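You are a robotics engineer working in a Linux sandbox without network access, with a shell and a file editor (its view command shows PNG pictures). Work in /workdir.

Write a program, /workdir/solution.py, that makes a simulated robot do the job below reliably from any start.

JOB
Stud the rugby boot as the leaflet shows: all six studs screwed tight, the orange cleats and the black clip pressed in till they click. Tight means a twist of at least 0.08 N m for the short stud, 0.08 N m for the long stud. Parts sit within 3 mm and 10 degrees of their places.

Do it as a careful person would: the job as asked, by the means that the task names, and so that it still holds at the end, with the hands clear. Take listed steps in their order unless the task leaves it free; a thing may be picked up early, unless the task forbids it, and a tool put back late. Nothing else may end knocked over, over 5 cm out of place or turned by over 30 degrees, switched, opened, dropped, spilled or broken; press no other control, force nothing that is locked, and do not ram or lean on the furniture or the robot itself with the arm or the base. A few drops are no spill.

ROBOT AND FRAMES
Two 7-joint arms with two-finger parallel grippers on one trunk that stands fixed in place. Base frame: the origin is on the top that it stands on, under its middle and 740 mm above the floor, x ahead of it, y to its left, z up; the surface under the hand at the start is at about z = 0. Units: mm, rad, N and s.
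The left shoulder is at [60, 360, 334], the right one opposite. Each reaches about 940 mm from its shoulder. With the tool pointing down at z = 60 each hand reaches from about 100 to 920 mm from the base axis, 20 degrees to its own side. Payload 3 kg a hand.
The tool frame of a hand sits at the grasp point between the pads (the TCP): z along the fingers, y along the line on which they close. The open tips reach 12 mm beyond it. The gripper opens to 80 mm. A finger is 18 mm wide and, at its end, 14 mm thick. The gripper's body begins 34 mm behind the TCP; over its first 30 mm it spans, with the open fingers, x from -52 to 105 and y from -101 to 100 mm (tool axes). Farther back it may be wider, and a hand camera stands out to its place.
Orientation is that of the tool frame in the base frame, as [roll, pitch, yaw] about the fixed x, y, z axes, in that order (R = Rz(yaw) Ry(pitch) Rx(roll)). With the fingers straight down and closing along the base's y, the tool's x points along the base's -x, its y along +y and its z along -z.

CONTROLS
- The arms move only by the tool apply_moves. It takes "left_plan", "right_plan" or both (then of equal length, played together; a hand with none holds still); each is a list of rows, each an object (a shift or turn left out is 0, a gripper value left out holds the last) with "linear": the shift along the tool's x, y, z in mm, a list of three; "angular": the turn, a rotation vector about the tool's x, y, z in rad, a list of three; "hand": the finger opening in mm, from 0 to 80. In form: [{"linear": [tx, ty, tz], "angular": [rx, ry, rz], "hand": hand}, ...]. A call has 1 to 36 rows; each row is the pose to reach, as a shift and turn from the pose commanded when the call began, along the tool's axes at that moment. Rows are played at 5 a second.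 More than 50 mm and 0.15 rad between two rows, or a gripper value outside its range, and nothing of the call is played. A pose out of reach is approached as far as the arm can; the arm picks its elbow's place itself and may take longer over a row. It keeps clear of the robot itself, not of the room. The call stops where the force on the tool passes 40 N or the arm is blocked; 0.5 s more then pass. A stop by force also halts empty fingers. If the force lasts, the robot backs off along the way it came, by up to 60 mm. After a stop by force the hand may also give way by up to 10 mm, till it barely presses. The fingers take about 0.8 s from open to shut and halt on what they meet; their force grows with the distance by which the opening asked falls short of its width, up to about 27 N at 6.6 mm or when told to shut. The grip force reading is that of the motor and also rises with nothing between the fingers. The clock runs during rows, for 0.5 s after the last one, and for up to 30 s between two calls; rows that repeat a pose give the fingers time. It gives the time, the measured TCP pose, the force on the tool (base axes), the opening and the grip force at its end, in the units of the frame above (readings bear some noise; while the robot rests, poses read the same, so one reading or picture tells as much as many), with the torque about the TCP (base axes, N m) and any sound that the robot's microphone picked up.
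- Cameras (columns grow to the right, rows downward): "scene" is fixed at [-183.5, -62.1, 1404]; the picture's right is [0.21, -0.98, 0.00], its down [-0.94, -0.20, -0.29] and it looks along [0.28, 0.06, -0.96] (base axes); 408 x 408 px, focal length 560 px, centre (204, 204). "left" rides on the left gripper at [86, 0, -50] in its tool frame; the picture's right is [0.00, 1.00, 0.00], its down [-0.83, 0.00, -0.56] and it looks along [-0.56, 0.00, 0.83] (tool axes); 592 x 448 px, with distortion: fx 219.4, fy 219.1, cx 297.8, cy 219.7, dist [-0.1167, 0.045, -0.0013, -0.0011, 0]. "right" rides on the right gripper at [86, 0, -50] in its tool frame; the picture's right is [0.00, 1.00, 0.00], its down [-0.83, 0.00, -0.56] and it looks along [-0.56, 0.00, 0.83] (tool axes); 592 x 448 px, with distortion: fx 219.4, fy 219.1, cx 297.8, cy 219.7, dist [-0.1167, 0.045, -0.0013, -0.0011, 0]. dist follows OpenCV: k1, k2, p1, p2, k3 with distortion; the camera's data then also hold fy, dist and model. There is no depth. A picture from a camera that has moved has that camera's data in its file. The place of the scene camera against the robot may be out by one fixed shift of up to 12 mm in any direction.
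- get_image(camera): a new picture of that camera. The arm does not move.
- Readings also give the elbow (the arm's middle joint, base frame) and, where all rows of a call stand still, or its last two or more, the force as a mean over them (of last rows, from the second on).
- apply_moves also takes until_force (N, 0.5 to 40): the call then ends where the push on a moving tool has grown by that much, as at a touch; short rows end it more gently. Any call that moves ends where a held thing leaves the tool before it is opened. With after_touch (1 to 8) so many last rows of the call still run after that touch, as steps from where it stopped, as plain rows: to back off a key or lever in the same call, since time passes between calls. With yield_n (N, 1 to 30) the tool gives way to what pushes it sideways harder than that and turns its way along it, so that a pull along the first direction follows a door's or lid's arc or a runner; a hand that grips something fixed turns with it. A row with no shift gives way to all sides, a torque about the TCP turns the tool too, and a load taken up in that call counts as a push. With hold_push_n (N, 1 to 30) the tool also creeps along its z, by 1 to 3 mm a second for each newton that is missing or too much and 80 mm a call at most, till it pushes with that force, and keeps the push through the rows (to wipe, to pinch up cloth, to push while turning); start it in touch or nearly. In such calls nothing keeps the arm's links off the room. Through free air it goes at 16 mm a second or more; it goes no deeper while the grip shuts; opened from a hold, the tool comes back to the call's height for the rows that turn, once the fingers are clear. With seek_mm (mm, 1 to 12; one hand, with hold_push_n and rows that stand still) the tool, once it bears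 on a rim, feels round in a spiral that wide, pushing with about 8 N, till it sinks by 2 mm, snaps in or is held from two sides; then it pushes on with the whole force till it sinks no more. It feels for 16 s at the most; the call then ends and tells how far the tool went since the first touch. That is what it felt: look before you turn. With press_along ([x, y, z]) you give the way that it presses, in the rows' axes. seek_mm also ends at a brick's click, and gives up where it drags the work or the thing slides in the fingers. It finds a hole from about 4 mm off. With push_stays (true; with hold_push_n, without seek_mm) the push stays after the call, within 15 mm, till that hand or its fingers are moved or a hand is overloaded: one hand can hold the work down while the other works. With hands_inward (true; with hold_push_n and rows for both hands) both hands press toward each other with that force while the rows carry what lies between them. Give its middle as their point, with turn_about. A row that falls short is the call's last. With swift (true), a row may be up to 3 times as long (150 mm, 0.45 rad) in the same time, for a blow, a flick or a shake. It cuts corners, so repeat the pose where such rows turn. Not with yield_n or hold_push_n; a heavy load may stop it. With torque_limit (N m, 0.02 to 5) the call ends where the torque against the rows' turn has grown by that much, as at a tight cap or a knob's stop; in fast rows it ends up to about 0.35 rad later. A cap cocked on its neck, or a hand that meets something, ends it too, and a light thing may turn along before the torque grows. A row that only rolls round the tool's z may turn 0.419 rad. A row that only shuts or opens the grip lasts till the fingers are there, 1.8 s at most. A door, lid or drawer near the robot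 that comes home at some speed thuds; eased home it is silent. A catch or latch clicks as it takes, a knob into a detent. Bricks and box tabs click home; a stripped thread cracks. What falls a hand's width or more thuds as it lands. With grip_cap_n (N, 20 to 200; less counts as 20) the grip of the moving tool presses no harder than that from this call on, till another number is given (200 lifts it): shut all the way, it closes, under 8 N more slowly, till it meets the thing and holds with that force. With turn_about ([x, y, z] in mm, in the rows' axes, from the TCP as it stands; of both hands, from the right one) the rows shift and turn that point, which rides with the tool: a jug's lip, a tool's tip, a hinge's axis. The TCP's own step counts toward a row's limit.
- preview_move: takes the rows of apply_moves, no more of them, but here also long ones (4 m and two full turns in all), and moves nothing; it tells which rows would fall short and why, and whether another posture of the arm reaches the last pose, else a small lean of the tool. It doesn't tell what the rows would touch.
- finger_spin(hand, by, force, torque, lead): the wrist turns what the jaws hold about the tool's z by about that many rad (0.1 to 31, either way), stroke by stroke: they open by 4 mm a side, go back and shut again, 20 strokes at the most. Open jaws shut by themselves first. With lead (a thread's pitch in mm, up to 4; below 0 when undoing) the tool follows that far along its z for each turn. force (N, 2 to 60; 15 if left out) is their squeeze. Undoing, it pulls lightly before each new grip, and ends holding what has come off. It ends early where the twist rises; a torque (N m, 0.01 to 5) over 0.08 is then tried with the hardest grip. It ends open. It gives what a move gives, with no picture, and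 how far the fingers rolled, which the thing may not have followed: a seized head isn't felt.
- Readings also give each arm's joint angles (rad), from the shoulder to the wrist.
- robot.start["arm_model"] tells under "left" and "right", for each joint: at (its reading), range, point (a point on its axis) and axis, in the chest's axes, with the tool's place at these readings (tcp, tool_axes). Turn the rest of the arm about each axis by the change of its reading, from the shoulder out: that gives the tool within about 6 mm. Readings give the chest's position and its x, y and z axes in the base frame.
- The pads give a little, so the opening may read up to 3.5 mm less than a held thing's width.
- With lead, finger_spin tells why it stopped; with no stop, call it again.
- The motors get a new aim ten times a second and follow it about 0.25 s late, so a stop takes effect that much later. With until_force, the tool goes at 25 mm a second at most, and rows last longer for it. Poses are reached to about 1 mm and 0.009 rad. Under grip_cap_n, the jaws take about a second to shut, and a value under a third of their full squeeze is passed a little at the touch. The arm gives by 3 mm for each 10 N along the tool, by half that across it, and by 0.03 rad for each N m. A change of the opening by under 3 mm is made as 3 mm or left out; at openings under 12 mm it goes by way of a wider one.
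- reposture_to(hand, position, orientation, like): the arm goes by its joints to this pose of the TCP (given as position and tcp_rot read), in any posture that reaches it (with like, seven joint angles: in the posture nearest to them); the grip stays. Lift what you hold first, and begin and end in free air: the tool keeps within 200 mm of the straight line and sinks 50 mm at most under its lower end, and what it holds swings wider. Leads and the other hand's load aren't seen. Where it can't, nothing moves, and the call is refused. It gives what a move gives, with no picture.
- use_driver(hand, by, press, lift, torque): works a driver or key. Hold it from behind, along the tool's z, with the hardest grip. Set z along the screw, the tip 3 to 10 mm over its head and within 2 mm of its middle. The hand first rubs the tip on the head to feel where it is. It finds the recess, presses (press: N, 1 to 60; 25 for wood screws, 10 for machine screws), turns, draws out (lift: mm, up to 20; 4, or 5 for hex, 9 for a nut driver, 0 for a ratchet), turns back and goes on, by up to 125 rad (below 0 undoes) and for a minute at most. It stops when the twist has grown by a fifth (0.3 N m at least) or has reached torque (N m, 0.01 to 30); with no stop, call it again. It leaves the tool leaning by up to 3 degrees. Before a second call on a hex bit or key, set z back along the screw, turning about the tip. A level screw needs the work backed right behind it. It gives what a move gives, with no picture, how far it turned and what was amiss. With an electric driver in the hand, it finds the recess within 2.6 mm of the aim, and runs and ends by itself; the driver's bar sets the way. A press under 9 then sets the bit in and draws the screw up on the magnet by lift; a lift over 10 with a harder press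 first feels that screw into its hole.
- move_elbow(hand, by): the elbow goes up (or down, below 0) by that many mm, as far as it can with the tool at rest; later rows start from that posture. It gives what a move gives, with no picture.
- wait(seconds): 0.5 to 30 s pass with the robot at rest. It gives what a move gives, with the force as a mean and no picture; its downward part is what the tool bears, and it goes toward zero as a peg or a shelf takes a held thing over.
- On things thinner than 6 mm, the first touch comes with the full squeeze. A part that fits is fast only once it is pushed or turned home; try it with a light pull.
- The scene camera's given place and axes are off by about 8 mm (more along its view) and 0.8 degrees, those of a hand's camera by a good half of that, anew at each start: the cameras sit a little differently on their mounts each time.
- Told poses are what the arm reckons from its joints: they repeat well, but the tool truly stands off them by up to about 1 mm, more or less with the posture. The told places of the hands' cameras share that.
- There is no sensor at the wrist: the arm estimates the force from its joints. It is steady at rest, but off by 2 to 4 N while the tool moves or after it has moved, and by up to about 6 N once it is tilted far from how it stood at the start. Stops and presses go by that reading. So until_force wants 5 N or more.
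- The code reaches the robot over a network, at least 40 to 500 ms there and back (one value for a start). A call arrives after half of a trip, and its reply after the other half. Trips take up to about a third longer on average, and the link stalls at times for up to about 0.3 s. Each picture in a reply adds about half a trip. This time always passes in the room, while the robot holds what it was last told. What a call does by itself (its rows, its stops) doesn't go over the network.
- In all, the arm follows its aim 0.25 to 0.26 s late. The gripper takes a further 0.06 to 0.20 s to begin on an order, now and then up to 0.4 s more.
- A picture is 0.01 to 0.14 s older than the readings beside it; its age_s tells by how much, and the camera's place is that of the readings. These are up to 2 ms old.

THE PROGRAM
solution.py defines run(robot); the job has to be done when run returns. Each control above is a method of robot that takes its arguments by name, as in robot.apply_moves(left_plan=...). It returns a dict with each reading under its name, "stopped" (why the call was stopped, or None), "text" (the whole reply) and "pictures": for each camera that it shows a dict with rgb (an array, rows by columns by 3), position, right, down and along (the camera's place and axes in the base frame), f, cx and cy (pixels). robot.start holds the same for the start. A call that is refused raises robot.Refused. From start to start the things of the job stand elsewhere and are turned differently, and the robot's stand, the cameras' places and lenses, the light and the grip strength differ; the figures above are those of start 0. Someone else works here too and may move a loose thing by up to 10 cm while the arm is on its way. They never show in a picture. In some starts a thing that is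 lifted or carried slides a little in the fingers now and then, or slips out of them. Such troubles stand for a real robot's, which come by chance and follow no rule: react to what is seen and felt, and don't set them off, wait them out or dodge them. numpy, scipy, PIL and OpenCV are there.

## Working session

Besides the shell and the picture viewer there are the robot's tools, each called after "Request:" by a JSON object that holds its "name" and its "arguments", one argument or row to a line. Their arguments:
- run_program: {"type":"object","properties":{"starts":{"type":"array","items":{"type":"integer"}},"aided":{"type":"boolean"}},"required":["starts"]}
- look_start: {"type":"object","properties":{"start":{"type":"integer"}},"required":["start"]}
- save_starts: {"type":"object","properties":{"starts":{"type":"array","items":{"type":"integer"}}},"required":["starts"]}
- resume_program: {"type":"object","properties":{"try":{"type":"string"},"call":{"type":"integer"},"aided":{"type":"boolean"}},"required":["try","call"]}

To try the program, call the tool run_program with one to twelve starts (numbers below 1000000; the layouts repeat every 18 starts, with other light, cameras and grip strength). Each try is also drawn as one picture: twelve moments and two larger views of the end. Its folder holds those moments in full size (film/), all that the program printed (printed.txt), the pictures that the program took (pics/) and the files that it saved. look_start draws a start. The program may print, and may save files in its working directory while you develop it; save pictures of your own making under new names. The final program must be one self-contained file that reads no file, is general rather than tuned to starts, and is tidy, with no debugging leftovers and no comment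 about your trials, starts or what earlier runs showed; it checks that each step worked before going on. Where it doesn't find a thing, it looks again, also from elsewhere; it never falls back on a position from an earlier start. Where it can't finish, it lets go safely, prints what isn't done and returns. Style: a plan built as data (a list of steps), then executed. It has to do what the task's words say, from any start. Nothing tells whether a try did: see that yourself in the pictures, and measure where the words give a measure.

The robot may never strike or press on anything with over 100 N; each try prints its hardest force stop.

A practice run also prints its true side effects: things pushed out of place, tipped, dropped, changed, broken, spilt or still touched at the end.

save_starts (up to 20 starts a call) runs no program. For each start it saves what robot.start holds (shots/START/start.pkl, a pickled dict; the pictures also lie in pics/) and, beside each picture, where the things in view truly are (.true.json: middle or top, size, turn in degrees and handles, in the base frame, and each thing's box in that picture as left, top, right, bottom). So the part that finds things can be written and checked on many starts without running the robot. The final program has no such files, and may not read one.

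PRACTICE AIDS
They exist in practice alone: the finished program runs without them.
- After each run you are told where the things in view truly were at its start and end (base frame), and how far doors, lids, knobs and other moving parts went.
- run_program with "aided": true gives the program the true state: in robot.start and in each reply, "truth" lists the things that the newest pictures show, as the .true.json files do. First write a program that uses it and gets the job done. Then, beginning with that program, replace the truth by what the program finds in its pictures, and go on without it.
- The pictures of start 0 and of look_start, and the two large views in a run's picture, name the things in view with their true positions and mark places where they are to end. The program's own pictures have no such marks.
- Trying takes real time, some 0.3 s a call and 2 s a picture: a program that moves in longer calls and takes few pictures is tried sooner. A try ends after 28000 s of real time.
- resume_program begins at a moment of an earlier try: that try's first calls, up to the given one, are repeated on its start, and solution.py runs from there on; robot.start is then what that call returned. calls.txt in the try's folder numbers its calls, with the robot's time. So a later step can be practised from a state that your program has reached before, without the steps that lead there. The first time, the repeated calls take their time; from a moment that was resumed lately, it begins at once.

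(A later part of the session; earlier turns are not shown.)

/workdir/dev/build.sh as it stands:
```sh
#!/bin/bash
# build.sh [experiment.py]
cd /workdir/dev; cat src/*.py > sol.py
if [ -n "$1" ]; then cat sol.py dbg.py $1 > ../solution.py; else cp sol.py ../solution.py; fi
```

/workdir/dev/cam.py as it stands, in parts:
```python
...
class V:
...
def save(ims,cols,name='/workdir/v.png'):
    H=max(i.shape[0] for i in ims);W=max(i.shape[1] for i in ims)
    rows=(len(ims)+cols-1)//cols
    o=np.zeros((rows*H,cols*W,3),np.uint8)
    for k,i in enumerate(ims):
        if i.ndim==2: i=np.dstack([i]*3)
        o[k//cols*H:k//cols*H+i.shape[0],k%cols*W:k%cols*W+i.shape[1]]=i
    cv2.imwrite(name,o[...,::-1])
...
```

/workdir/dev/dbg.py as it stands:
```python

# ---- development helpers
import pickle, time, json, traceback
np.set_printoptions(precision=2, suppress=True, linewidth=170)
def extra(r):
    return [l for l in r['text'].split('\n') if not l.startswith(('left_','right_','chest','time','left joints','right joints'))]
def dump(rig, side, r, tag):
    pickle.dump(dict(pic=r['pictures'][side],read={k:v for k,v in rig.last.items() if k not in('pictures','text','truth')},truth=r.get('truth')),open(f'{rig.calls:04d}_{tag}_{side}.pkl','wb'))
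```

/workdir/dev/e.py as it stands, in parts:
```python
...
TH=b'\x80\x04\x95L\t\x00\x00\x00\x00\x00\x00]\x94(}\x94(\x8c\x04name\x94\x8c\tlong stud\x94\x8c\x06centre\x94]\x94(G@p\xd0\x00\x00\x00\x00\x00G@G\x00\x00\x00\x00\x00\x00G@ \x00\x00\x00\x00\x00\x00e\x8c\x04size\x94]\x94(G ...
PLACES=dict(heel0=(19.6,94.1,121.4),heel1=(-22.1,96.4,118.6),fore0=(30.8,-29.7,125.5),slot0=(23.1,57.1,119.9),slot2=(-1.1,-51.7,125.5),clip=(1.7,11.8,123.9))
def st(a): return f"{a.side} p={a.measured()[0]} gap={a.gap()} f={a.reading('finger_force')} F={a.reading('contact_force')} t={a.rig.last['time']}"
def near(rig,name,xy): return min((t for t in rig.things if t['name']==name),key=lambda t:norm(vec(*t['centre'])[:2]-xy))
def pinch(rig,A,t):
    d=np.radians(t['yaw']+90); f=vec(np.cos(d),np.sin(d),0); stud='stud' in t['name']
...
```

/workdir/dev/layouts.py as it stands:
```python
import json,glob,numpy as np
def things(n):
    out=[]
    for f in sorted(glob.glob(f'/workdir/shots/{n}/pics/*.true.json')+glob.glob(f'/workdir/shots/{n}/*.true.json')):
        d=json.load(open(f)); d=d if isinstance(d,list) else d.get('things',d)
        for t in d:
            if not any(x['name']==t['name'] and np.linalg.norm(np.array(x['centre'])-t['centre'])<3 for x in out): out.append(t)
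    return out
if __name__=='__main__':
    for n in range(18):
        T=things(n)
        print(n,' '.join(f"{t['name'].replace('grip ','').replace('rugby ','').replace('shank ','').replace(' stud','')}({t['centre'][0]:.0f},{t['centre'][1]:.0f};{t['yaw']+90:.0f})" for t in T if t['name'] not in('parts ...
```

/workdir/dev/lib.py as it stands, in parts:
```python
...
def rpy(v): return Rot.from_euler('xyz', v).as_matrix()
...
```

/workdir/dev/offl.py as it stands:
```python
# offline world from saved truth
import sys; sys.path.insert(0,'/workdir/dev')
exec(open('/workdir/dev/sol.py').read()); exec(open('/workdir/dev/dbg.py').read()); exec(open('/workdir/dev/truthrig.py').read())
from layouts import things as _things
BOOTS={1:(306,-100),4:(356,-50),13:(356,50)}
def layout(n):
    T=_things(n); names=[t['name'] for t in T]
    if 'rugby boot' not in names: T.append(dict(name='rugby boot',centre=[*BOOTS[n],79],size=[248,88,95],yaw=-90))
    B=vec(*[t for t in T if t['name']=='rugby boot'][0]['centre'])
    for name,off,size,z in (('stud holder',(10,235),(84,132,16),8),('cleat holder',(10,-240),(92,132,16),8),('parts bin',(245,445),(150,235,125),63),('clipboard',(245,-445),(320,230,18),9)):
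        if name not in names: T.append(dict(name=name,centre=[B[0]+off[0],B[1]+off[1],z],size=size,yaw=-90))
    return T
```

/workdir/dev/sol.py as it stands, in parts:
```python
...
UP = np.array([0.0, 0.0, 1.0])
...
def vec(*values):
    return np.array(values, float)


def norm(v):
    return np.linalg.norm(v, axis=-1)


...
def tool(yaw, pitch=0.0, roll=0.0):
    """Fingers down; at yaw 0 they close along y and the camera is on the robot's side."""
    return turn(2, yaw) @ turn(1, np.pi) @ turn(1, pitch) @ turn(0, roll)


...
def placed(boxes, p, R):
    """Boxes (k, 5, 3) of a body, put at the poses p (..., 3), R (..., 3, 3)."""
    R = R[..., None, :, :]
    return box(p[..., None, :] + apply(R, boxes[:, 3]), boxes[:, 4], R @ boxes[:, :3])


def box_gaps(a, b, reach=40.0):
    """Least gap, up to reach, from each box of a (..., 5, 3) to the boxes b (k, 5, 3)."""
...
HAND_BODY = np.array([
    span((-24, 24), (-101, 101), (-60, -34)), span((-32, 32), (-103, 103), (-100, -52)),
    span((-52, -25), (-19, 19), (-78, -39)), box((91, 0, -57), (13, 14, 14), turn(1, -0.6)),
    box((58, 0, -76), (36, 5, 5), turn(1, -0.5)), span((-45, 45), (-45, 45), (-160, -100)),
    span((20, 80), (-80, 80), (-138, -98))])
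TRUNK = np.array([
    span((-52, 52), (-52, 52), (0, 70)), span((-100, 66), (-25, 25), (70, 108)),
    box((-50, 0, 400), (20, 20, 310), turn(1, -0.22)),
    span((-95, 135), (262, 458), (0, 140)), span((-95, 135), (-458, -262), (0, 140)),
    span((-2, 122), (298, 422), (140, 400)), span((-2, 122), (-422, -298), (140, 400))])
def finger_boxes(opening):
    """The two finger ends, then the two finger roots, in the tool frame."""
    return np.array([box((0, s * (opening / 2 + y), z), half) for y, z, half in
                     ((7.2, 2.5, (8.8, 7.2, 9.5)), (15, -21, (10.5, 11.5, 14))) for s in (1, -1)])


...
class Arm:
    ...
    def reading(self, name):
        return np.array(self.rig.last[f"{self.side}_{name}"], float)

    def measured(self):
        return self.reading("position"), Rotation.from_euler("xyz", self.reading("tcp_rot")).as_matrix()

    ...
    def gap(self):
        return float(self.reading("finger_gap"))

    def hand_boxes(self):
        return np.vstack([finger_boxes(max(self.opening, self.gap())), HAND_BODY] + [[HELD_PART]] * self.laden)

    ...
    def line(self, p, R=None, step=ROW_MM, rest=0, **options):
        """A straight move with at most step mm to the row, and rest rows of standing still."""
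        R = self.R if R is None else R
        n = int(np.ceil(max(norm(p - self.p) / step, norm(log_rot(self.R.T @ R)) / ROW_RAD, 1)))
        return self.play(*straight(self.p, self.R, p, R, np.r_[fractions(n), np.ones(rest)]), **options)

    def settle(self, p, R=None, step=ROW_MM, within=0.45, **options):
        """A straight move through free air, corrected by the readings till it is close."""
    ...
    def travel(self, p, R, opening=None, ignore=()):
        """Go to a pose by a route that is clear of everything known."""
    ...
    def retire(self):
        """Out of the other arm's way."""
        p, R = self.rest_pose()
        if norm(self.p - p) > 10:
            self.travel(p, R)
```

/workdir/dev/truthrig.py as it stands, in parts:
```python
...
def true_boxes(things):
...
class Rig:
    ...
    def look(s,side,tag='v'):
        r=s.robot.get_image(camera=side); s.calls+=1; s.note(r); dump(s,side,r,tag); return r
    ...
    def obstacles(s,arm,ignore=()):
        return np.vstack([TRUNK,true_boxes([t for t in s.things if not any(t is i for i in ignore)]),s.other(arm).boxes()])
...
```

View /workdir/v.png

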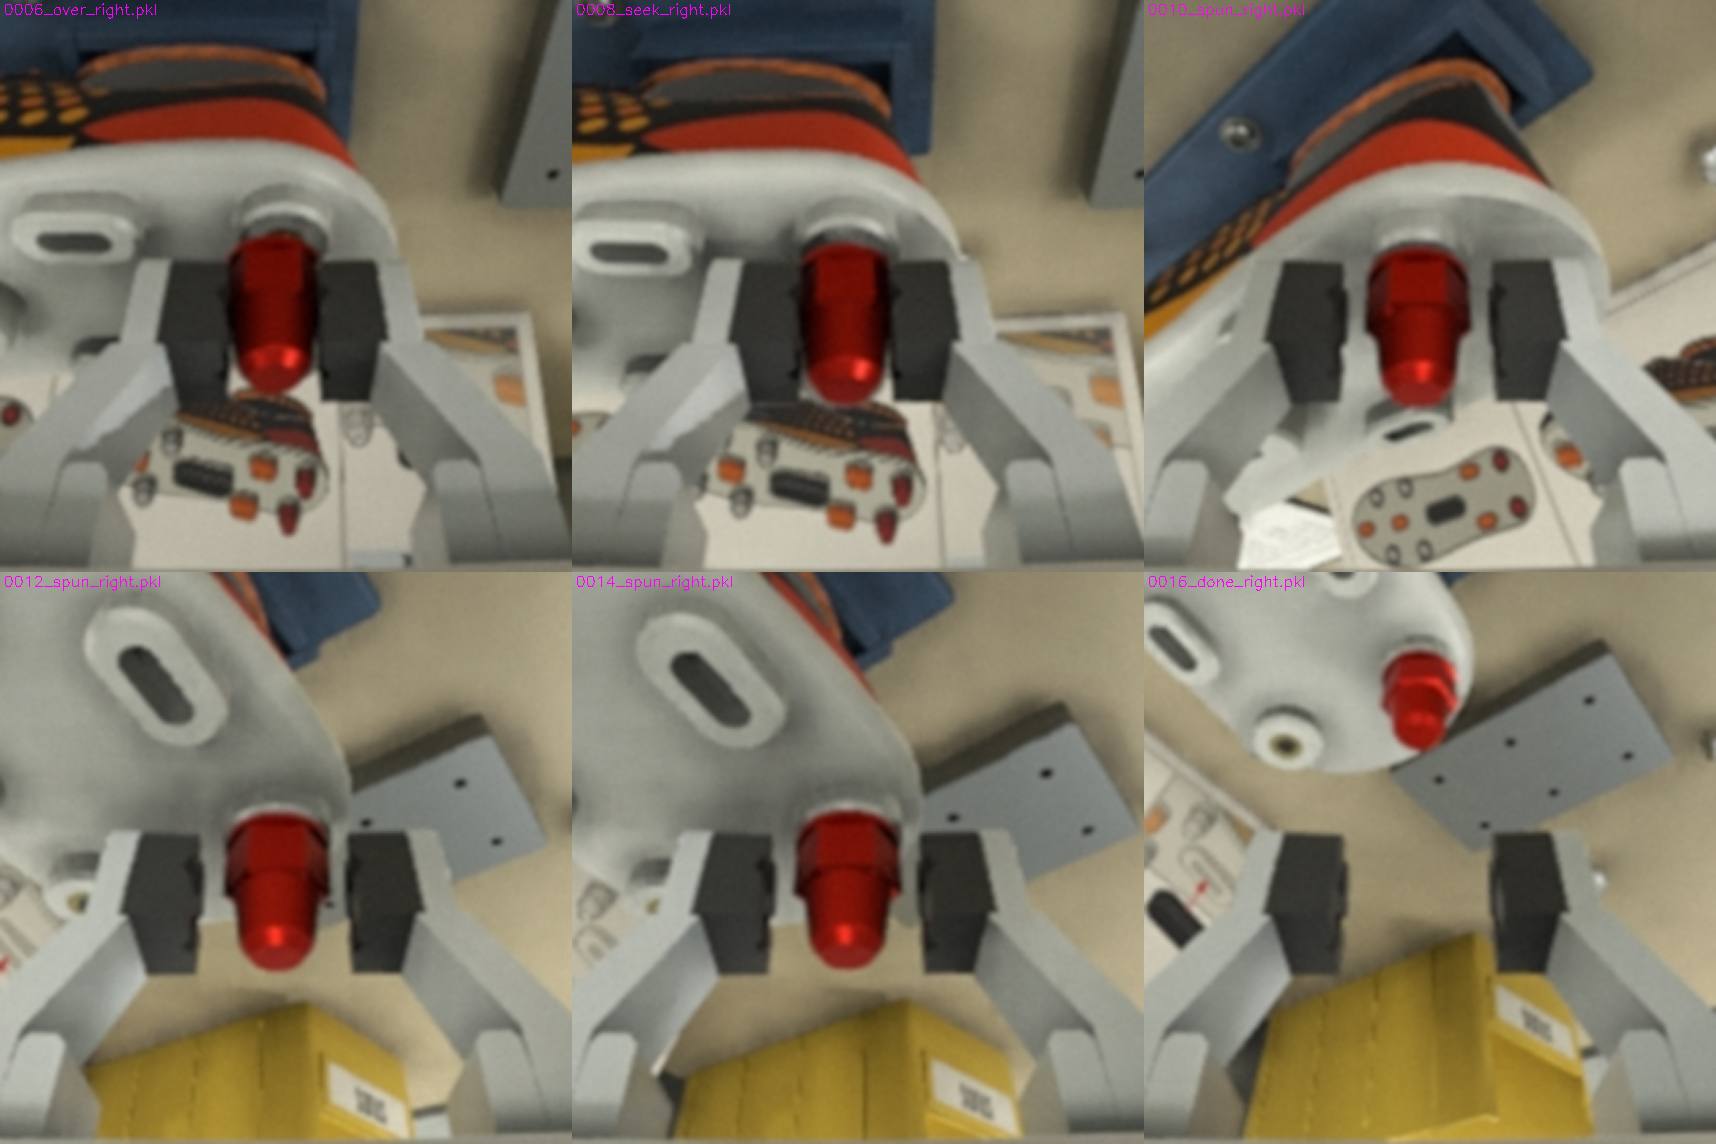

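```bash
cd /workdir; cat > dev/inhand.py <<'EOF'
import sys; sys.path.insert(0,'/workdir/dev')
from cam import *
for run in sys.argv[1:]:
  for f in sorted(glob.glob(f'/workdir/runs/{run}*/*.pkl')):
    v=V(f)
    for h in ('left','right'):
        tp=np.array(v.d['read'][h+'_position']); tR=rpy(v.d['read'][h+'_tcp_rot'])
        for t in v.d['truth'] or []:
            l=(np.array(t['centre'])-tp)@tR
            if np.linalg.norm(l)<30 and 'boot' not in t['name']: print(f.split('/')[-1],h,tp,t['name'],t['centre'],'yaw',t['yaw'],'tilt',t['tilt'],t['foot_top_z'],'in tool',l)
EOF
python3 dev/inhand.py 008 009
```

```text
0009_down_left.pkl left [230.1  -3.7  14.5] long stud [245.0, -13.0, 8.0] yaw 58.0 tilt 90 [0.0, 16.0] in tool [-17.56   0.04   6.5 ]
0011_shut_left.pkl left [230.   -3.6  14.5] long stud [246.0, -13.0, 8.0] yaw 58.0 tilt 91 [0.0, 16.0] in tool [-18.55   0.5    6.5 ]
0013_up_left.pkl left [230.2  -3.4  54.1] long stud [246.0, -13.0, 47.0] yaw 58.0 tilt 91 [39.0, 55.0] in tool [-18.49   0.22   7.1 ]
0018_pre_right.pkl left [330.1  -0.  299.7] long stud [330.0, -18.0, 307.0] yaw 0.0 tilt 47 [293.0, 322.0] in tool [-17.9   -0.14   7.54]
0019_pre_left.pkl left [330.1  -0.  299.7] long stud [330.0, -18.0, 307.0] yaw 0.0 tilt 47 [293.0, 322.0] in tool [-17.9   -0.14   7.54]
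0021_in_right.pkl left [330.1  -0.  299.7] long stud [330.0, -18.0, 307.0] yaw 0.0 tilt 47 [293.0, 322.0] in tool [-17.9   -0.14   7.54]
0021_in_right.pkl right [330.2 -21.8 312.2] long stud [330.0, -18.0, 307.0] yaw 0.0 tilt 47 [293.0, 322.0] in tool [0.75 0.65 6.37]
0022_in_left.pkl left [330.1  -0.  299.7] long stud [330.0, -18.0, 307.0] yaw 0.0 tilt 47 [293.0, 322.0] in tool [-17.9   -0.14   7.54]
0022_in_left.pkl right [330.2 -21.8 312.2] long stud [330.0, -18.0, 307.0] yaw 0.0 tilt 47 [293.0, 322.0] in tool [0.75 0.65 6.37]
0025_got_right.pkl left [330.3   0.1 299.7] long stud [331.0, -18.0, 307.0] yaw 0.0 tilt 47 [293.0, 322.0] in tool [-17.97   0.65   7.61]
0025_got_right.pkl right [330.1 -21.9 312.1] long stud [331.0, -18.0, 307.0] yaw 0.0 tilt 47 [293.0, 322.0] in tool [ 1.18 -0.37  6.36]
0027_got_left.pkl right [330.2 -42.5 333.2] long stud [331.0, -39.0, 328.0] yaw 0.0 tilt 47 [313.0, 343.0] in tool [ 1.44 -0.11  6.15]
0006_over_right.pkl right [333.8  45.2 140.7] long stud [334.0, 45.0, 134.0] yaw -120.0 tilt 3 [121.0, 148.0] in tool [-0.19 -0.22  6.7 ]
0008_seek_right.pkl right [331.   45.1 136.1] long stud [331.0, 45.0, 132.0] yaw -123.0 tilt 3 [118.0, 145.0] in tool [ 0.02 -0.11  4.1 ]
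0010_spun_right.pkl right [334.6  45.6 134.8] long stud [336.0, 45.0, 130.0] yaw -163.0 tilt 0 [116.0, 143.0] in tool [-1.44  0.49  4.8 ]
0012_spun_right.pkl right [336.3  45.6 133.2] long stud [336.0, 45.0, 127.0] yaw -123.0 tilt 0 [114.0, 141.0] in tool [ 0.7  -0.06  6.2 ]
0014_spun_right.pkl right [336.4  46.5 133. ] long stud [336.0, 45.0, 127.0] yaw -125.0 tilt 0 [114.0, 141.0] in tool [ 1.48 -0.55  5.99]
```

```bash
cd /workdir/dev; cat > e_probe.py <<'EOF'
def st(a): return f"{a.side} p={a.measured()[0]} gap={a.gap()} F={a.reading('contact_force')} M={a.reading('moment')} t={a.rig.last['time']}"
def tr(rig,side,name,tag='v'):
    r=rig.look(side,tag); a=rig.arms[side]
    for t in r['truth']:
        if t['name']==name and t['centre'][2]>50: print('     truth',t['centre'],t['yaw'],t['tilt'],t['foot_top_z'])
def run(robot):
    rig=Rig(robot); A=rig.arms['right']; A.opening=0; R=tool(0.0)
    for dx in (0,1.0,-1,-2,-3.5):
        A.settle(vec(336+dx,45.2,142),R,within=0.25)
        A.line(vec(336+dx,45.2,130),R,step=1.0,until_force=5); print(dx,'touch',st(A)); tr(rig,'right','long stud')
        A.line(A.p+UP*5,R); print('   up',st(A))
    tr(rig,'right','long stud')
EOF
cat truthrig.py e_probe.py > e.py; ./build.sh e.py
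```

```text
(no output)
```

Request:
{"name": "resume_program", "arguments": {
  "try": "009_start4",
  "call": 43,
  "aided": true
}}

```text
start 4: the program ran to its end; ended at 76 s after 34 calls; force stops 0; side effects: bt long is still touched; picture: runs/010_start4/film.png
truly, at the start (base frame, mm): long stud middle [269.0, 46.0, 8.0], turned 121.0 degrees; long stud middle [245.0, -13.0, 8.0], turned 58.0 degrees; short stud middle [278.0, 239.0, 8.0], turned -116.0 degrees; short stud middle [474.0, 89.0, 8.0], turned -94.0 degrees; short stud middle [440.0, 12.0, 8.0], turned -123.0 degrees; short stud middle [387.0, 306.0, 8.0], turned -27.0 degrees; grip cleat middle [477.0, -216.0, 6.0], turned -136.0 degrees; grip cleat middle [266.0, -201.0, 6.0], turned 52.0 degrees; grip cleat middle [449.0, -39.0, 6.0], turned -142.0 degrees; grip cleat middle [174.0, -70.0, 6.0], turned 149.0 degrees; shank clip middle [237.0, -86.0, 8.0], turned 30.0 degrees; parts bin middle [601.0, 395.0, 63.0], turned -87.0 degrees; leaflet middle [619.0, -25.0, 133.0], turned -91.0 degrees; stud holder middle [366.0, 185.0, 8.0], turned -90.0 degrees; cleat holder middle [366.0, -290.0, 8.0], turned -90.0 degrees
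truly, at the end (base frame, mm): long stud middle [269.0, 46.0, 8.0], turned 121.0 degrees; long stud middle [332.0, 45.0, 138.0], turned -120.0 degrees; short stud middle [278.0, 239.0, 8.0], turned -116.0 degrees; short stud middle [474.0, 89.0, 8.0], turned -94.0 degrees; short stud middle [440.0, 12.0, 8.0], turned -123.0 degrees; short stud middle [387.0, 306.0, 8.0], turned -27.0 degrees; grip cleat middle [477.0, -216.0, 6.0], turned -136.0 degrees; grip cleat middle [266.0, -201.0, 6.0], turned 52.0 degrees; grip cleat middle [449.0, -39.0, 6.0], turned -142.0 degrees; grip cleat middle [174.0, -70.0, 6.0], turned 149.0 degrees; shank clip middle [237.0, -86.0, 8.0], turned 30.0 degrees; rugby boot middle [357.0, -51.0, 79.0], turned -88.0 degrees; stud holder middle [366.0, 185.0, 8.0], turned -90.0 degrees; leaflet middle [619.0, -25.0, 133.0], turned -91.0 degrees; parts bin middle [601.0, 395.0, 63.0], turned -87.0 degrees; cleat holder middle [366.0, -290.0, 8.0], turned -90.0 degrees
2  44.8 143.8] gap=14.7 F=[ 0.2 -0.2  0.4] M=[-0.11 -0.01  0.1 ] t=52.6
   reply 11 apply_moves stopped in row 5 (right hand): the force on the tool changed by as much as was asked; the commanded pose now lies on the row's line, as far along as the tool got ["stopped in row 5 (right hand): the force on the tool changed by as much as was asked; the commanded pose now lies on the row's line, as far along as the tool got"]
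1.0 touch right p=[337.2  45.5 139.4] gap=14.7 F=[ 0.  -0.3  1.6] M=[-0.34 -0.04  0.19] t=56.9
     truth [337.0, 45.0, 133.0] -120.0 1 [119.0, 146.0]
   up right p=[337.2  45.6 144.4] gap=14.7 F=[-0.2 -0.5  0.1] M=[-0.11 -0.14  0.13] t=57.9
   reply 18 apply_moves stopped in row 6 (right hand): the force on the tool changed by as much as was asked; the commanded pose now lies on the row's line, as far along as the tool got ["stopped in row 6 (right hand): the force on the tool changed by as much as was asked; the commanded pose now lies on the row's line, as far along as the tool got"]
-1 touch right p=[334.7  45.2 139. ] gap=14.7 F=[0.3 0.7 1.5] M=[-0.26 -0.26  0.03] t=63.2
     truth [334.0, 45.0, 133.0] -120.0 1 [119.0, 146.0]
   up right p=[335.5  45.7 144.8] gap=14.7 F=[-0.4  0.8  0.4] M=[-0.01 -0.14 -0.07] t=64.3
   reply 25 apply_moves stopped in row 6 (right hand): the force on the tool changed by as much as was asked; the commanded pose now lies on the row's line, as far along as the tool got ["stopped in row 6 (right hand): the force on the tool changed by as much as was asked; the commanded pose now lies on the row's line, as far along as the tool got"]
-2 touch right p=[334.5  45.4 138.9] gap=14.7 F=[-1.9  0.3  2.4] M=[-0.09 -0.16  0.02] t=69.6
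     truth [334.0, 45.0, 133.0] -120.0 1 [119.0, 146.0]
   up right p=[334.6  45.6 144.3] gap=14.7 F=[-0.6 -0.6 -0.2] M=[ 0.   -0.13 -0.08] t=70.7
   reply 31 apply_moves stopped in row 5 (right hand): the force on the tool changed by as much as was asked; the commanded pose now lies on the row's line, as far along as the tool got ["stopped in row 5 (right hand): the force on the tool changed by as much as was asked; the commanded pose now lies on the row's line, as far along as the tool got"]
-3.5 touch right p=[332.5  45.1 138.5] gap=14.7 F=[-0.5 -0.6  2.1] M=[ 0.03 -0.11  0.13] t=75.0
     truth [332.0, 45.0, 132.0] -120.0 0 [119.0, 145.0]
   up right p=[332.3  45.  144.1] gap=14.7 F=[ 0.4 -0.5 -0.4] M=[-0.01 -0.17  0.08] t=76.1
     truth [332.0, 45.0, 138.0] -120.0 0 [124.0, 151.0]
```

```bash
cd /workdir; python3 - <<'EOF'
import sys; sys.path.insert(0,'/workdir/dev')
from cam import *
for run in ('008','009','010'):
  for f in sorted(glob.glob(f'/workdir/runs/{run}*/*.pkl')):
    v=V(f)
    for t in v.d['truth'] or []:
        if 'boot' in t['name']: print(run,f.split('/')[-1],v.tp,t['centre'],t['size'],t['yaw'],t['tilt'],t['foot_top_z'])
EOF
head -4 runs/010_start4/printed.txt | cut -c1-200; ls runs/005_start0 runs/006_start4/pics runs/004_start4/pics | grep -v json | tr '\n' ' '
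```

```text
008 0003_v_right.pkl [ 354.7 -109.3  288.1] [356.0, -50.0, 79.0] [245.0, 87.0, 95.0] -90.0 0 [31.0, 127.0]
008 0007_above_left.pkl [229.3  -4.5  53.8] [356.0, -50.0, 79.0] [245.0, 87.0, 95.0] -90.0 0 [31.0, 127.0]
008 0009_down_left.pkl [230.1  -3.7  14.5] [356.0, -50.0, 79.0] [245.0, 87.0, 95.0] -90.0 0 [31.0, 127.0]
008 0011_shut_left.pkl [230.   -3.6  14.5] [356.0, -50.0, 79.0] [245.0, 87.0, 95.0] -90.0 0 [31.0, 127.0]
008 0013_up_left.pkl [230.2  -3.4  54.1] [356.0, -50.0, 79.0] [245.0, 87.0, 95.0] -90.0 0 [31.0, 127.0]
008 0018_pre_right.pkl [329.7 -56.1 347.9] [356.0, -50.0, 79.0] [245.0, 87.0, 95.0] -90.0 0 [31.0, 127.0]
008 0019_pre_left.pkl [330.1  -0.  299.7] [356.0, -50.0, 79.0] [245.0, 87.0, 95.0] -90.0 0 [31.0, 127.0]
008 0021_in_right.pkl [330.2 -21.8 312.2] [356.0, -50.0, 79.0] [245.0, 87.0, 95.0] -90.0 0 [31.0, 127.0]
008 0022_in_left.pkl [330.1  -0.  299.7] [356.0, -50.0, 79.0] [245.0, 87.0, 95.0] -90.0 0 [31.0, 127.0]
008 0025_got_right.pkl [330.1 -21.9 312.1] [356.0, -50.0, 79.0] [245.0, 87.0, 95.0] -90.0 0 [31.0, 127.0]
008 0027_got_left.pkl [330.3   0.1 299.6] [356.0, -50.0, 79.0] [245.0, 87.0, 95.0] -90.0 0 [31.0, 127.0]
009 0006_over_right.pkl [333.8  45.2 140.7] [356.0, -50.0, 79.0] [245.0, 87.0, 95.0] -90.0 0 [31.0, 127.0]
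009 0008_seek_right.pkl [331.   45.1 136.1] [347.0, -53.0, 80.0] [245.0, 87.0, 95.0] -95.0 3 [30.0, 130.0]
009 0010_spun_right.pkl [334.6  45.6 134.8] [348.0, -54.0, 79.0] [245.0, 87.0, 95.0] -95.0 0 [31.0, 127.0]
009 0012_spun_right.pkl [336.3  45.6 133.2] [348.0, -53.0, 79.0] [245.0, 87.0, 95.0] -95.0 0 [31.0, 127.0]
009 0014_spun_right.pkl [336.4  46.5 133. ] [348.0, -53.0, 79.0] [245.0, 87.0, 95.0] -95.0 0 [31.0, 127.0]
009 0016_done_right.pkl [336.   46.2 183.3] [348.0, -53.0, 79.0] [245.0, 87.0, 95.0] -95.0 0 [31.0, 127.0]
010 0006_v_right.pkl [335.1  45.7 138.7] [356.0, -51.0, 79.0] [245.0, 87.0, 95.0] -90.0 0 [31.0, 127.0]
010 0012_v_right.pkl [337.2  45.5 139.4] [355.0, -51.0, 79.0] [245.0, 87.0, 95.0] -89.0 0 [31.0, 127.0]
010 0019_v_right.pkl [334.7  45.2 139. ] [356.0, -52.0, 79.0] [245.0, 87.0, 95.0] -89.0 1 [31.0, 128.0]
010 0026_v_right.pkl [334.5  45.4 138.9] [356.0, -51.0, 79.0] [245.0, 87.0, 95.0] -89.0 1 [31.0, 127.0]
010 0032_v_right.pkl [332.5  45.1 138.5] [356.0, -51.0, 79.0] [245.0, 87.0, 95.0] -88.0 0 [31.0, 127.0]
010 0034_v_right.pkl [332.3  45.  144.1] [357.0, -51.0, 79.0] [245.0, 87.0, 95.0] -88.0 0 [31.0, 127.0]
   reply 5 apply_moves stopped in row 6 (right hand): the force on the tool changed by as much as was asked; the commanded pose now lies on the row's line, as far along as the tool got ["stopped in ro
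0 touch right p=[335.1  45.7 138.7] gap=14.7 F=[-0.5  3.2  0.5] M=[0.02 0.01 0.09] t=51.5
     truth [335.0, 45.0, 132.0] -120.0 0 [119.0, 145.0]
   up right p=[336.2  44.8 143.8] gap=14.7 F=[ 0.2 -0.2  0.4] M=[-0.11 -0.01  0.1 ] t=52.6
runs/004_start4/pics: 000_left.png 000_right.png 000_scene.png 006_left.png 007_right.png 008_scene.png 012_left.png 013_right.png 016_left.png 017_right.png 019_left.png 020_right.png 021_scene.png 026_left.png 027_right.png 032_left.png 034_left.png 035_right.png 038_left.png 039_right.png 041_left.png 042_right.png 045_left.png 046_right.png  runs/005_start0: boot_003_right.pkl boot_005_right.pkl boot_007_right.pkl boot_009_right.pkl boot_011_right.pkl boot_013_right.pkl boot_015_right.pkl boot_017_right.pkl boot_019_right.pkl calls.txt film film.png held_036_right.pkl held_038_right.pkl held_041_left.pkl held_043_left.pkl held_045_left.pkl pics printed.txt solution.py stud_025_right.pkl stud_027_right.pkl stud_032_right.pkl stud_034_right.pkl  runs/006_start4/pics: 000_left.png 000_right.png 000_scene.png 
```

View /workdir/runs/009_start4/film.png

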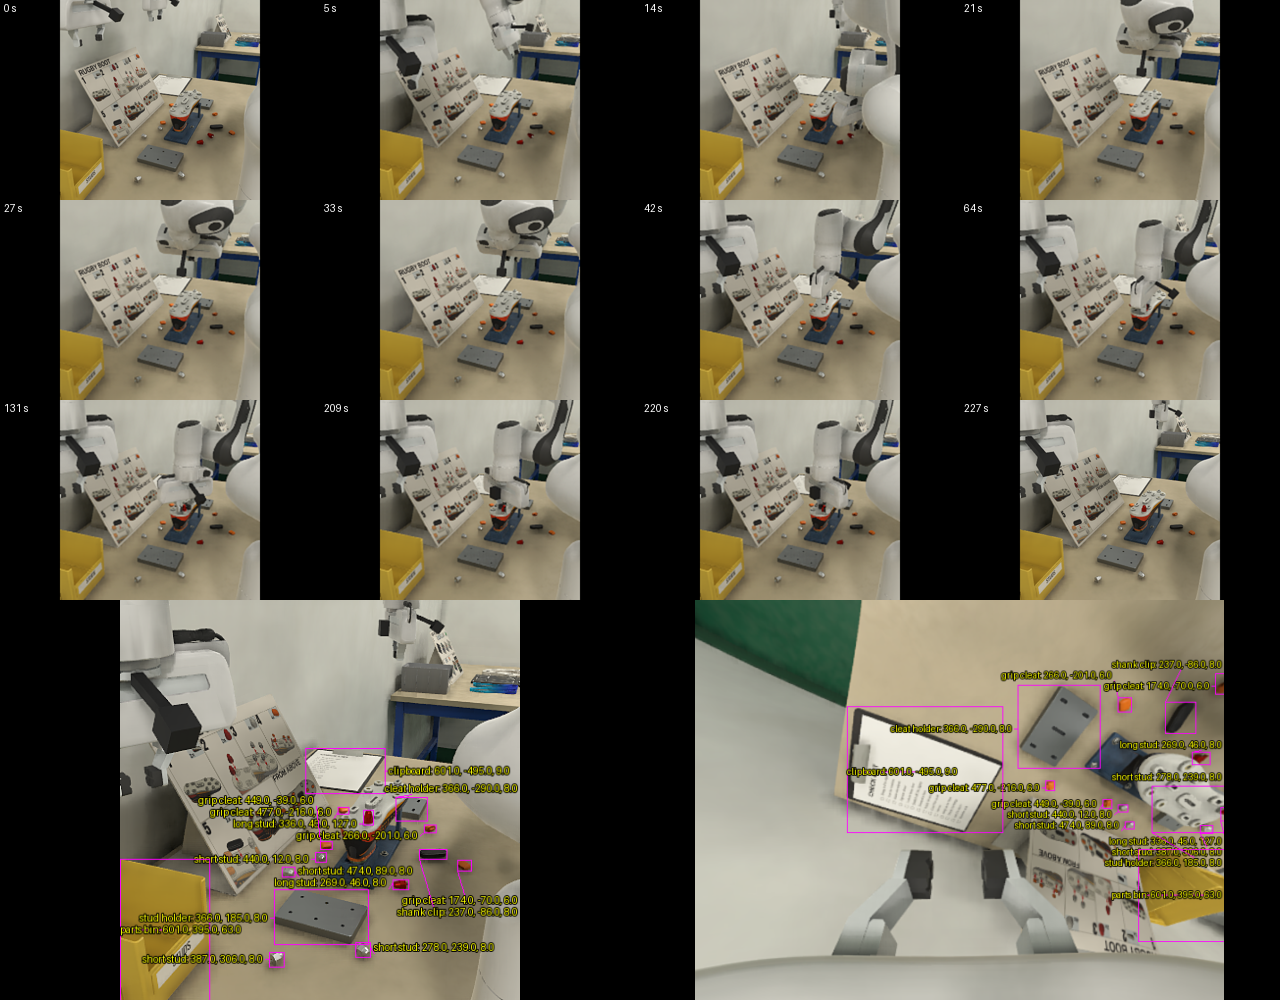

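```bash
cd /workdir/dev; cat > e_jig.py <<'EOF'
def run(robot):
    rig=Rig(robot); L,Rr=rig.arms['left'],rig.arms['right']
    rig.things=pickle.loads(TH)
    L.retire(); B=vec(356,-50,0)
    for arm,views in ((Rr,[((-150,-40,100),np.pi,0.6),((-130,-110,75),np.pi+0.5,0.7),((-150,-40,100),0,-0.45),((0,-270,110),np.pi/2,-0.45),((-130,-170,110),np.pi/4,-0.45)]),(L,[((-150,60,100),0,-0.45),((0,260,110),-np.pi/2,-0.45),((-120,170,110),-np.pi/4,-0.45)])):
        for off,yaw,pitch in views:
            if pitch>0: continue
            for pt,dz in ((pitch,0),(-0.3,0),(-0.3,15),(0,15)):
                try:
                    R=tool(yaw,pt); cam=B+off+UP*dz; cam=cam-(cam-B-vec(0,off[1]*(abs(off[0])>140),0))*vec(0.0,0.0,0)
                    arm.travel(cam-R@vec(86,0,-50),R); rig.look(arm.side,'jig'); print(off,pt,dz,'ok'); break
                except Trouble as e: print(e)
        arm.retire()
EOF
python3 - <<'EOF'
exec(open('/workdir/dev/offl.py').read())
open('th.py','w').write('TH='+repr(pickle.dumps(layout(4)))+'\n')
# which low views are clear?
T=layout(4); obs=np.vstack([TRUNK,true_boxes(T)]); B=vec(356,-50,0)
for off,yaw in (((-170,-40),0),((-170,60),0),((0,-270),np.pi/2),((-130,-170),np.pi/4),((0,260),-np.pi/2),((-120,170),-np.pi/4)):
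    for z in (70,90,110):
        for pt in (0,-0.2,-0.4):
            R=tool(yaw,pt); p=B+vec(*off,z)-R@vec(86,0,-50)
            g=box_gaps(placed(np.vstack([finger_boxes(80),HAND_BODY]),p,R),obs).min()
            if g>8: print(off,z,pt,p,round(g),'look',R@vec(-.56,0,.83))
EOF
```

```text
(-170, -40) 110 -0.4 [284.68 -90.    97.44] 15 look [ 0.84  0.   -0.55]
(-170, 60) 90 -0.4 [284.68  10.    77.44] 8 look [ 0.84  0.   -0.55]
(-170, 60) 110 -0.4 [284.68  10.    97.44] 15 look [ 0.84  0.   -0.55]
(0, -270) 70 -0.2 [ 356.   -225.78   38.08] 9 look [ 0.    0.71 -0.7 ]
(0, -270) 70 -0.4 [ 356.   -221.32   57.44] 15 look [ 0.    0.84 -0.55]
(0, -270) 90 -0.2 [ 356.   -225.78   58.08] 9 look [ 0.    0.71 -0.7 ]
(0, -270) 90 -0.4 [ 356.   -221.32   77.44] 15 look [ 0.    0.84 -0.55]
(0, -270) 110 -0.2 [ 356.   -225.78   78.08] 9 look [ 0.    0.71 -0.7 ]
(0, -270) 110 -0.4 [ 356.   -221.32   97.44] 30 look [ 0.    0.84 -0.55]
(0, 260) 90 -0.4 [356.   111.32  77.44] 10 look [ 0.   -0.84 -0.55]
(0, 260) 110 -0.4 [356.   111.32  97.44] 25 look [ 0.   -0.84 -0.55]
```

```bash
cd /workdir; ls runs/007_start10/pics | grep png | tr '\n' ' '; python3 - <<'EOF'
import sys; sys.path.insert(0,'/workdir/dev')
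from cam import *
fs=sorted(glob.glob('/workdir/runs/007_start10/*close*.pkl'))+sorted(glob.glob('/workdir/runs/007_start7/*close*.pkl'))[1:6]
ims=[]
for f in fs:
    v=V(f); im=v.rgb.copy(); cv2.putText(im,f[-30:],(3,14),0,0.5,(255,0,255),1); ims.append(im)
save(ims,3)
EOF
```

```text
000_left.png 000_right.png 000_scene.png 005_right.png 009_right.png 012_right.png 016_right.png 020_right.png 024_right.png 027_right.png 033_left.png 037_left.png 040_left.png 044_left.png 047_left.png 051_left.png 063_right.png 071_left.png 074_left.png 080_left.png 085_left.png 089_left.png 097_right.png 109_right.png 
```

View /workdir/v.png

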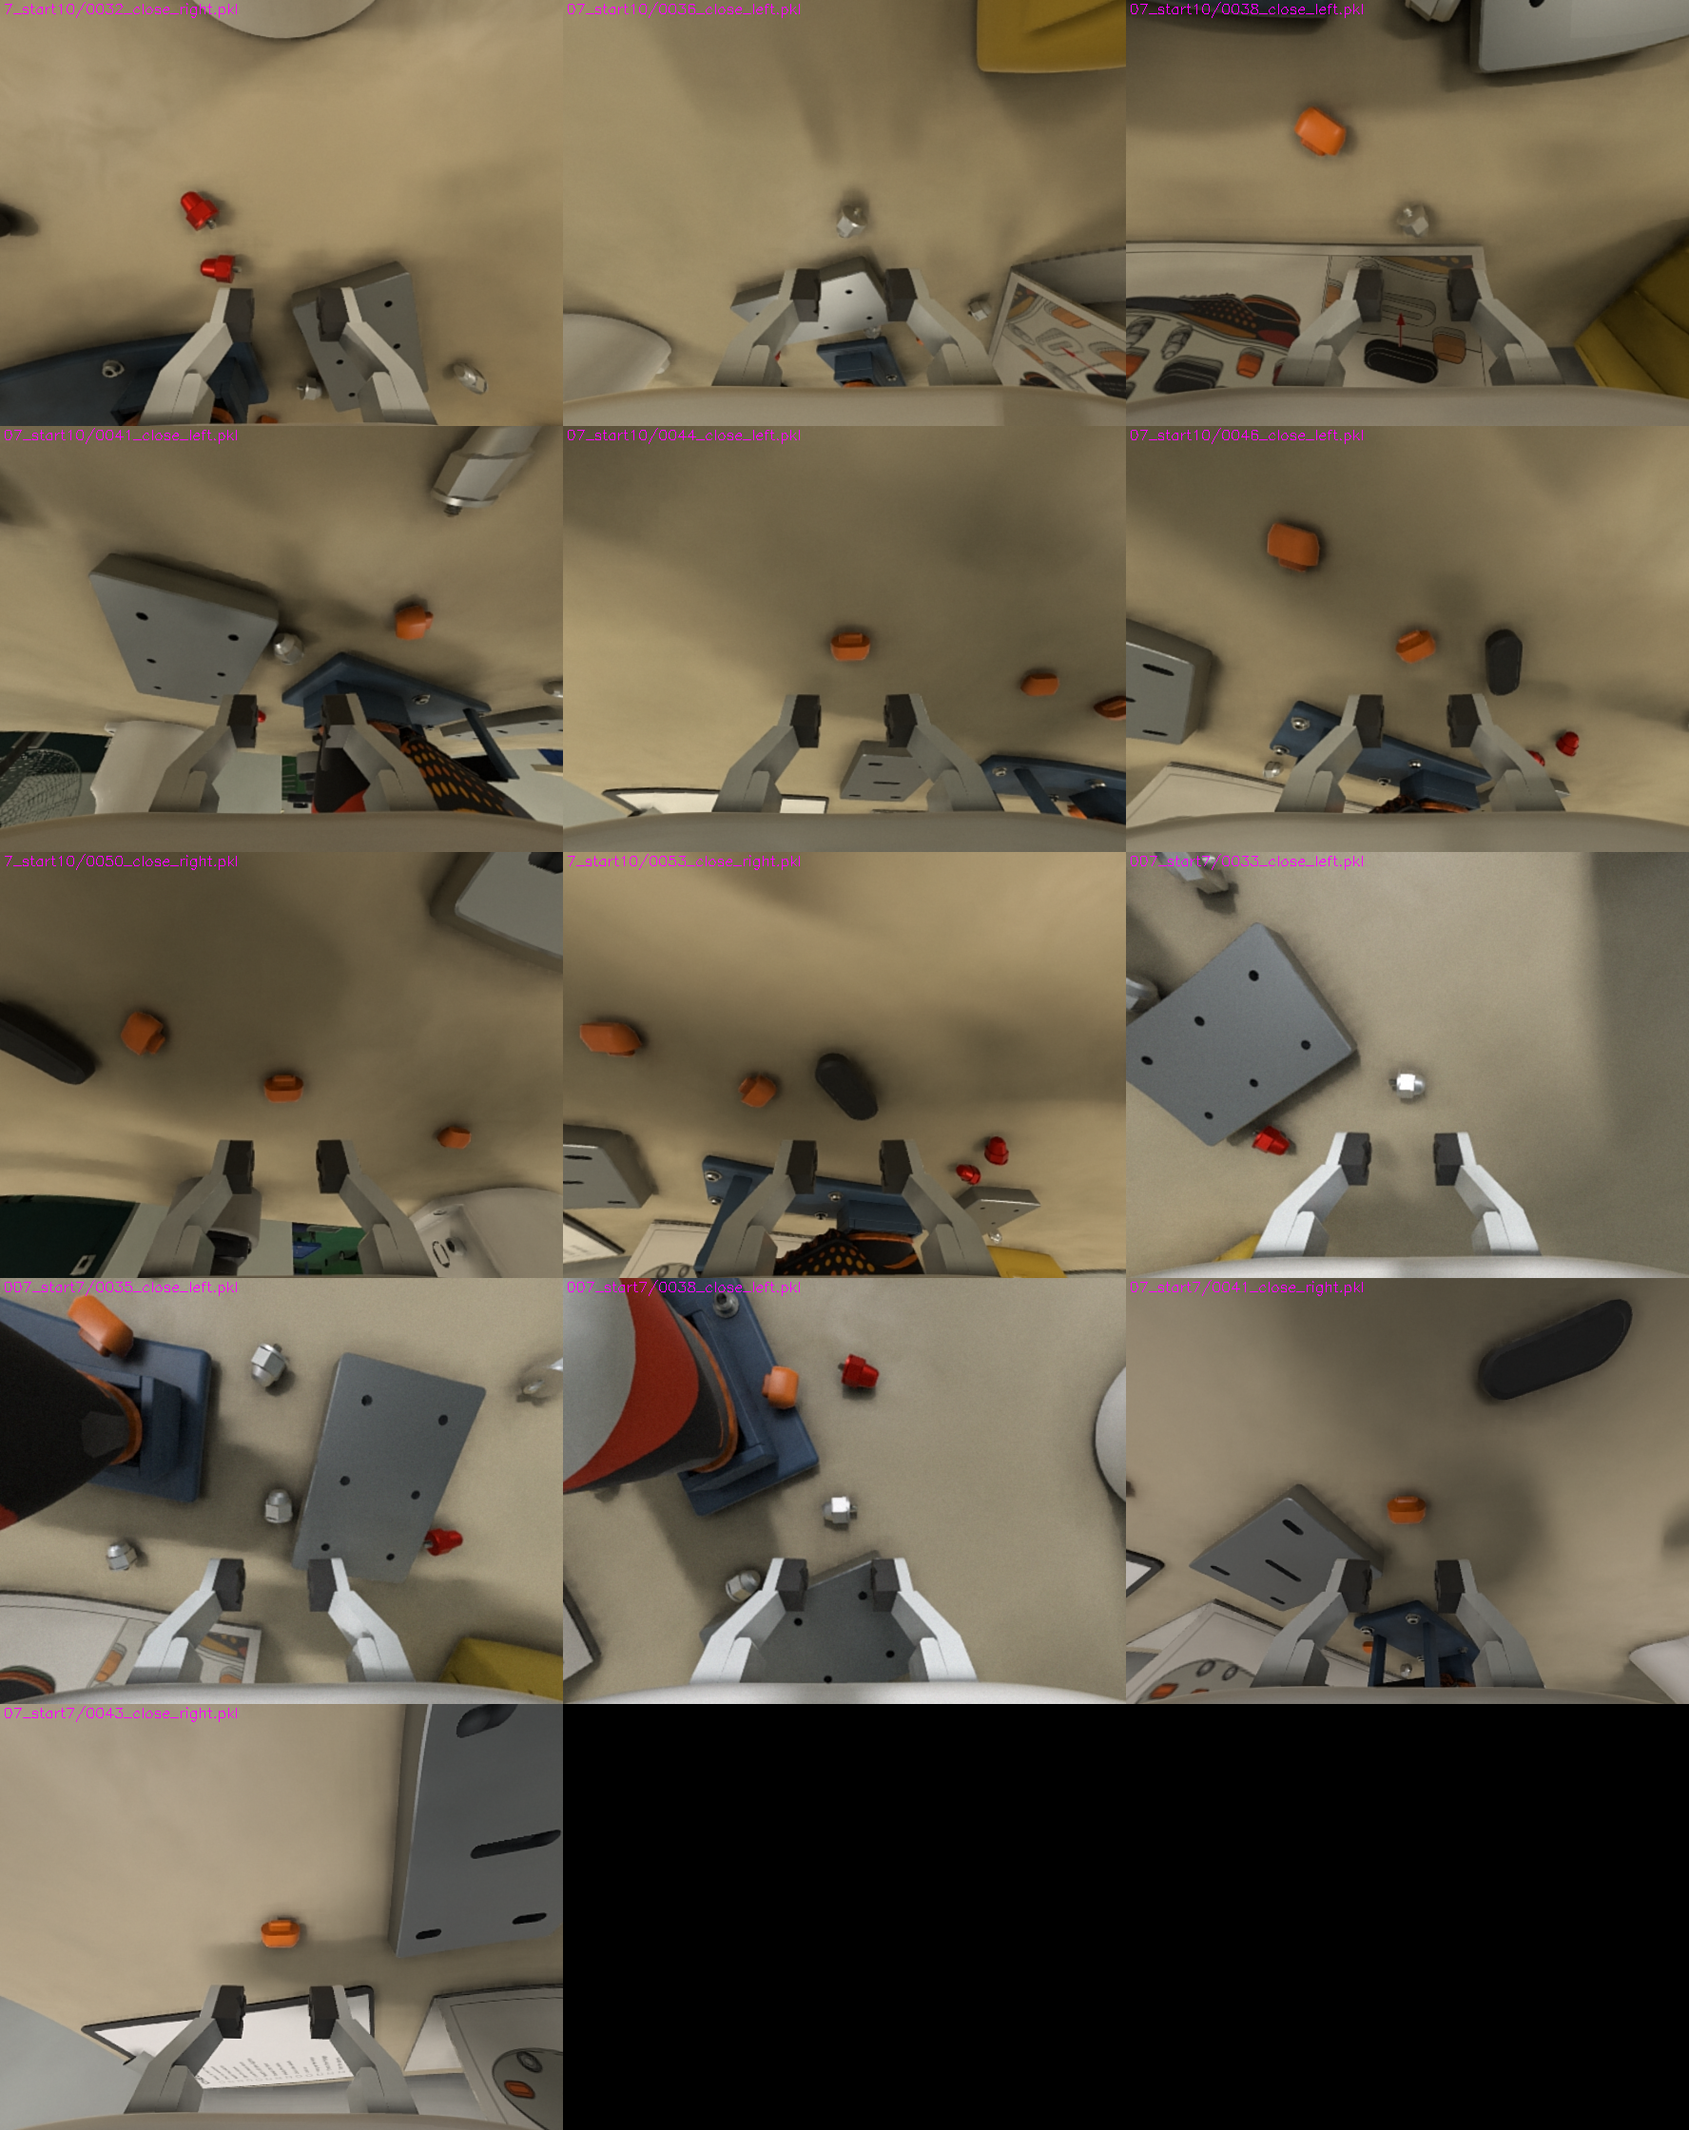

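```bash
cd /workdir/dev; cat > e_jig.py <<'EOF'
def run(robot):
    rig=Rig(robot); L,Rr=rig.arms['left'],rig.arms['right']
    rig.things=pickle.loads(TH)
    L.retire(); B=vec(356,-50,0)
    for arm,views in ((Rr,[((0,-250,75),np.pi/2),((-110,-200,75),0.9),((-150,-130,75),0.7),((0,-230,110),np.pi/2)]),(L,[((-160,60,75),-0.6),((-150,-60,75),-0.6),((-100,220,75),-1.0),((0,250,75),-np.pi/2)])):
        for off,yaw in views:
            for pt,dz in ((-1.0,0),(-0.8,0),(-0.6,0),(-0.8,30)):
                try:
                    R=tool(yaw,pt); cam=B+off+UP*dz; p=cam-R@vec(86,0,-50)
                    if box_gaps(placed(arm.hand_boxes(),p,R),rig.obstacles(arm)).min()<10: print('blocked'); continue
                    arm.travel(p,R); rig.look(arm.side,'jig'); print(off,pt,dz,'ok'); break
                except Trouble as e: print(e)
        arm.retire()
EOF
cat th.py truthrig.py e_jig.py > e.py; ./build.sh e.py
```

```text
(no output)
```

Request:
{"name": "run_program", "arguments": {
  "starts": [4],
  "aided": true
}}

```text
start 4: the program ran to its end; ended at 26 s after 18 calls; force stops 0; side effects: none; picture: runs/011_start4/film.png
truly, at the start (base frame, mm): long stud middle [269.0, 46.0, 8.0], turned 121.0 degrees; long stud middle [245.0, -13.0, 8.0], turned 58.0 degrees; short stud middle [278.0, 239.0, 8.0], turned -116.0 degrees; short stud middle [474.0, 89.0, 8.0], turned -94.0 degrees; short stud middle [440.0, 12.0, 8.0], turned -123.0 degrees; short stud middle [387.0, 306.0, 8.0], turned -27.0 degrees; grip cleat middle [477.0, -216.0, 6.0], turned -136.0 degrees; grip cleat middle [266.0, -201.0, 6.0], turned 52.0 degrees; grip cleat middle [449.0, -39.0, 6.0], turned -142.0 degrees; grip cleat middle [174.0, -70.0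, 6.0], turned 149.0 degrees; shank clip middle [237.0, -86.0, 8.0], turned 30.0 degrees; parts bin middle [601.0, 395.0, 63.0], turned -87.0 degrees; leaflet middle [619.0, -25.0, 133.0], turned -91.0 degrees; stud holder middle [366.0, 185.0, 8.0], turned -90.0 degrees; cleat holder middle [366.0, -290.0, 8.0], turned -90.0 degrees
truly, at the end (base frame, mm): long stud middle [269.0, 46.0, 8.0], turned 121.0 degrees; long stud middle [245.0, -13.0, 8.0], turned 58.0 degrees; short stud middle [278.0, 239.0, 8.0], turned -116.0 degrees; short stud middle [474.0, 89.0, 8.0], turned -94.0 degrees; short stud middle [440.0, 12.0, 8.0], turned -123.0 degrees; short stud middle [387.0, 306.0, 8.0], turned -27.0 degrees; grip cleat middle [477.0, -216.0, 6.0], turned -136.0 degrees; grip cleat middle [266.0, -201.0, 6.0], turned 52.0 degrees; grip cleat middle [449.0, -39.0, 6.0], turned -142.0 degrees; grip cleat middle [174.0, -70.0, 6.0], turned 149.0 degrees; shank clip middle [237.0, -86.0, 8.0], turned 30.0 degrees; parts bin middle [601.0, 395.0, 63.0], turned -87.0 degrees; clipboard middle [601.0, -495.0, 9.0], turned -176.0 degrees; cleat holder middle [366.0, -290.0, 8.0], turned -90.0 degrees; stud holder middle [366.0, 185.0, 8.0], turned -90.0 degrees
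(0, -250, 75) -1.0 0 ok
blocked
no clear route for the right hand to [ 306. -175.  102.]
blocked
no clear route for the right hand to [ 306. -175.  132.]
blocked
blocked
blocked
blocked
(0, -230, 110) -1.0 0 ok
blocked
blocked
blocked
blocked
blocked
blocked
blocked
blocked
no clear route for the left hand to [304.  95. 120.]
no clear route for the left hand to [308.  89. 102.]
(-100, 220, 75) -0.6 0 ok
(0, 250, 75) -1.0 0 ok
```

```bash
cd /workdir; python3 - <<'EOF'
import sys; sys.path.insert(0,'/workdir/dev')
from cam import *
fs=sorted(glob.glob('/workdir/runs/011*/*.pkl'))
ims=[]
for f in fs:
    v=V(f); im=cv2.resize(v.rgb[::-1,::-1][:380,80:512],None,fx=2,fy=2,interpolation=cv2.INTER_CUBIC); im=(255*(im/255.)**0.7).astype(np.uint8); ims.append(im)
save(ims,2)
EOF
```

```text
(no output)
```

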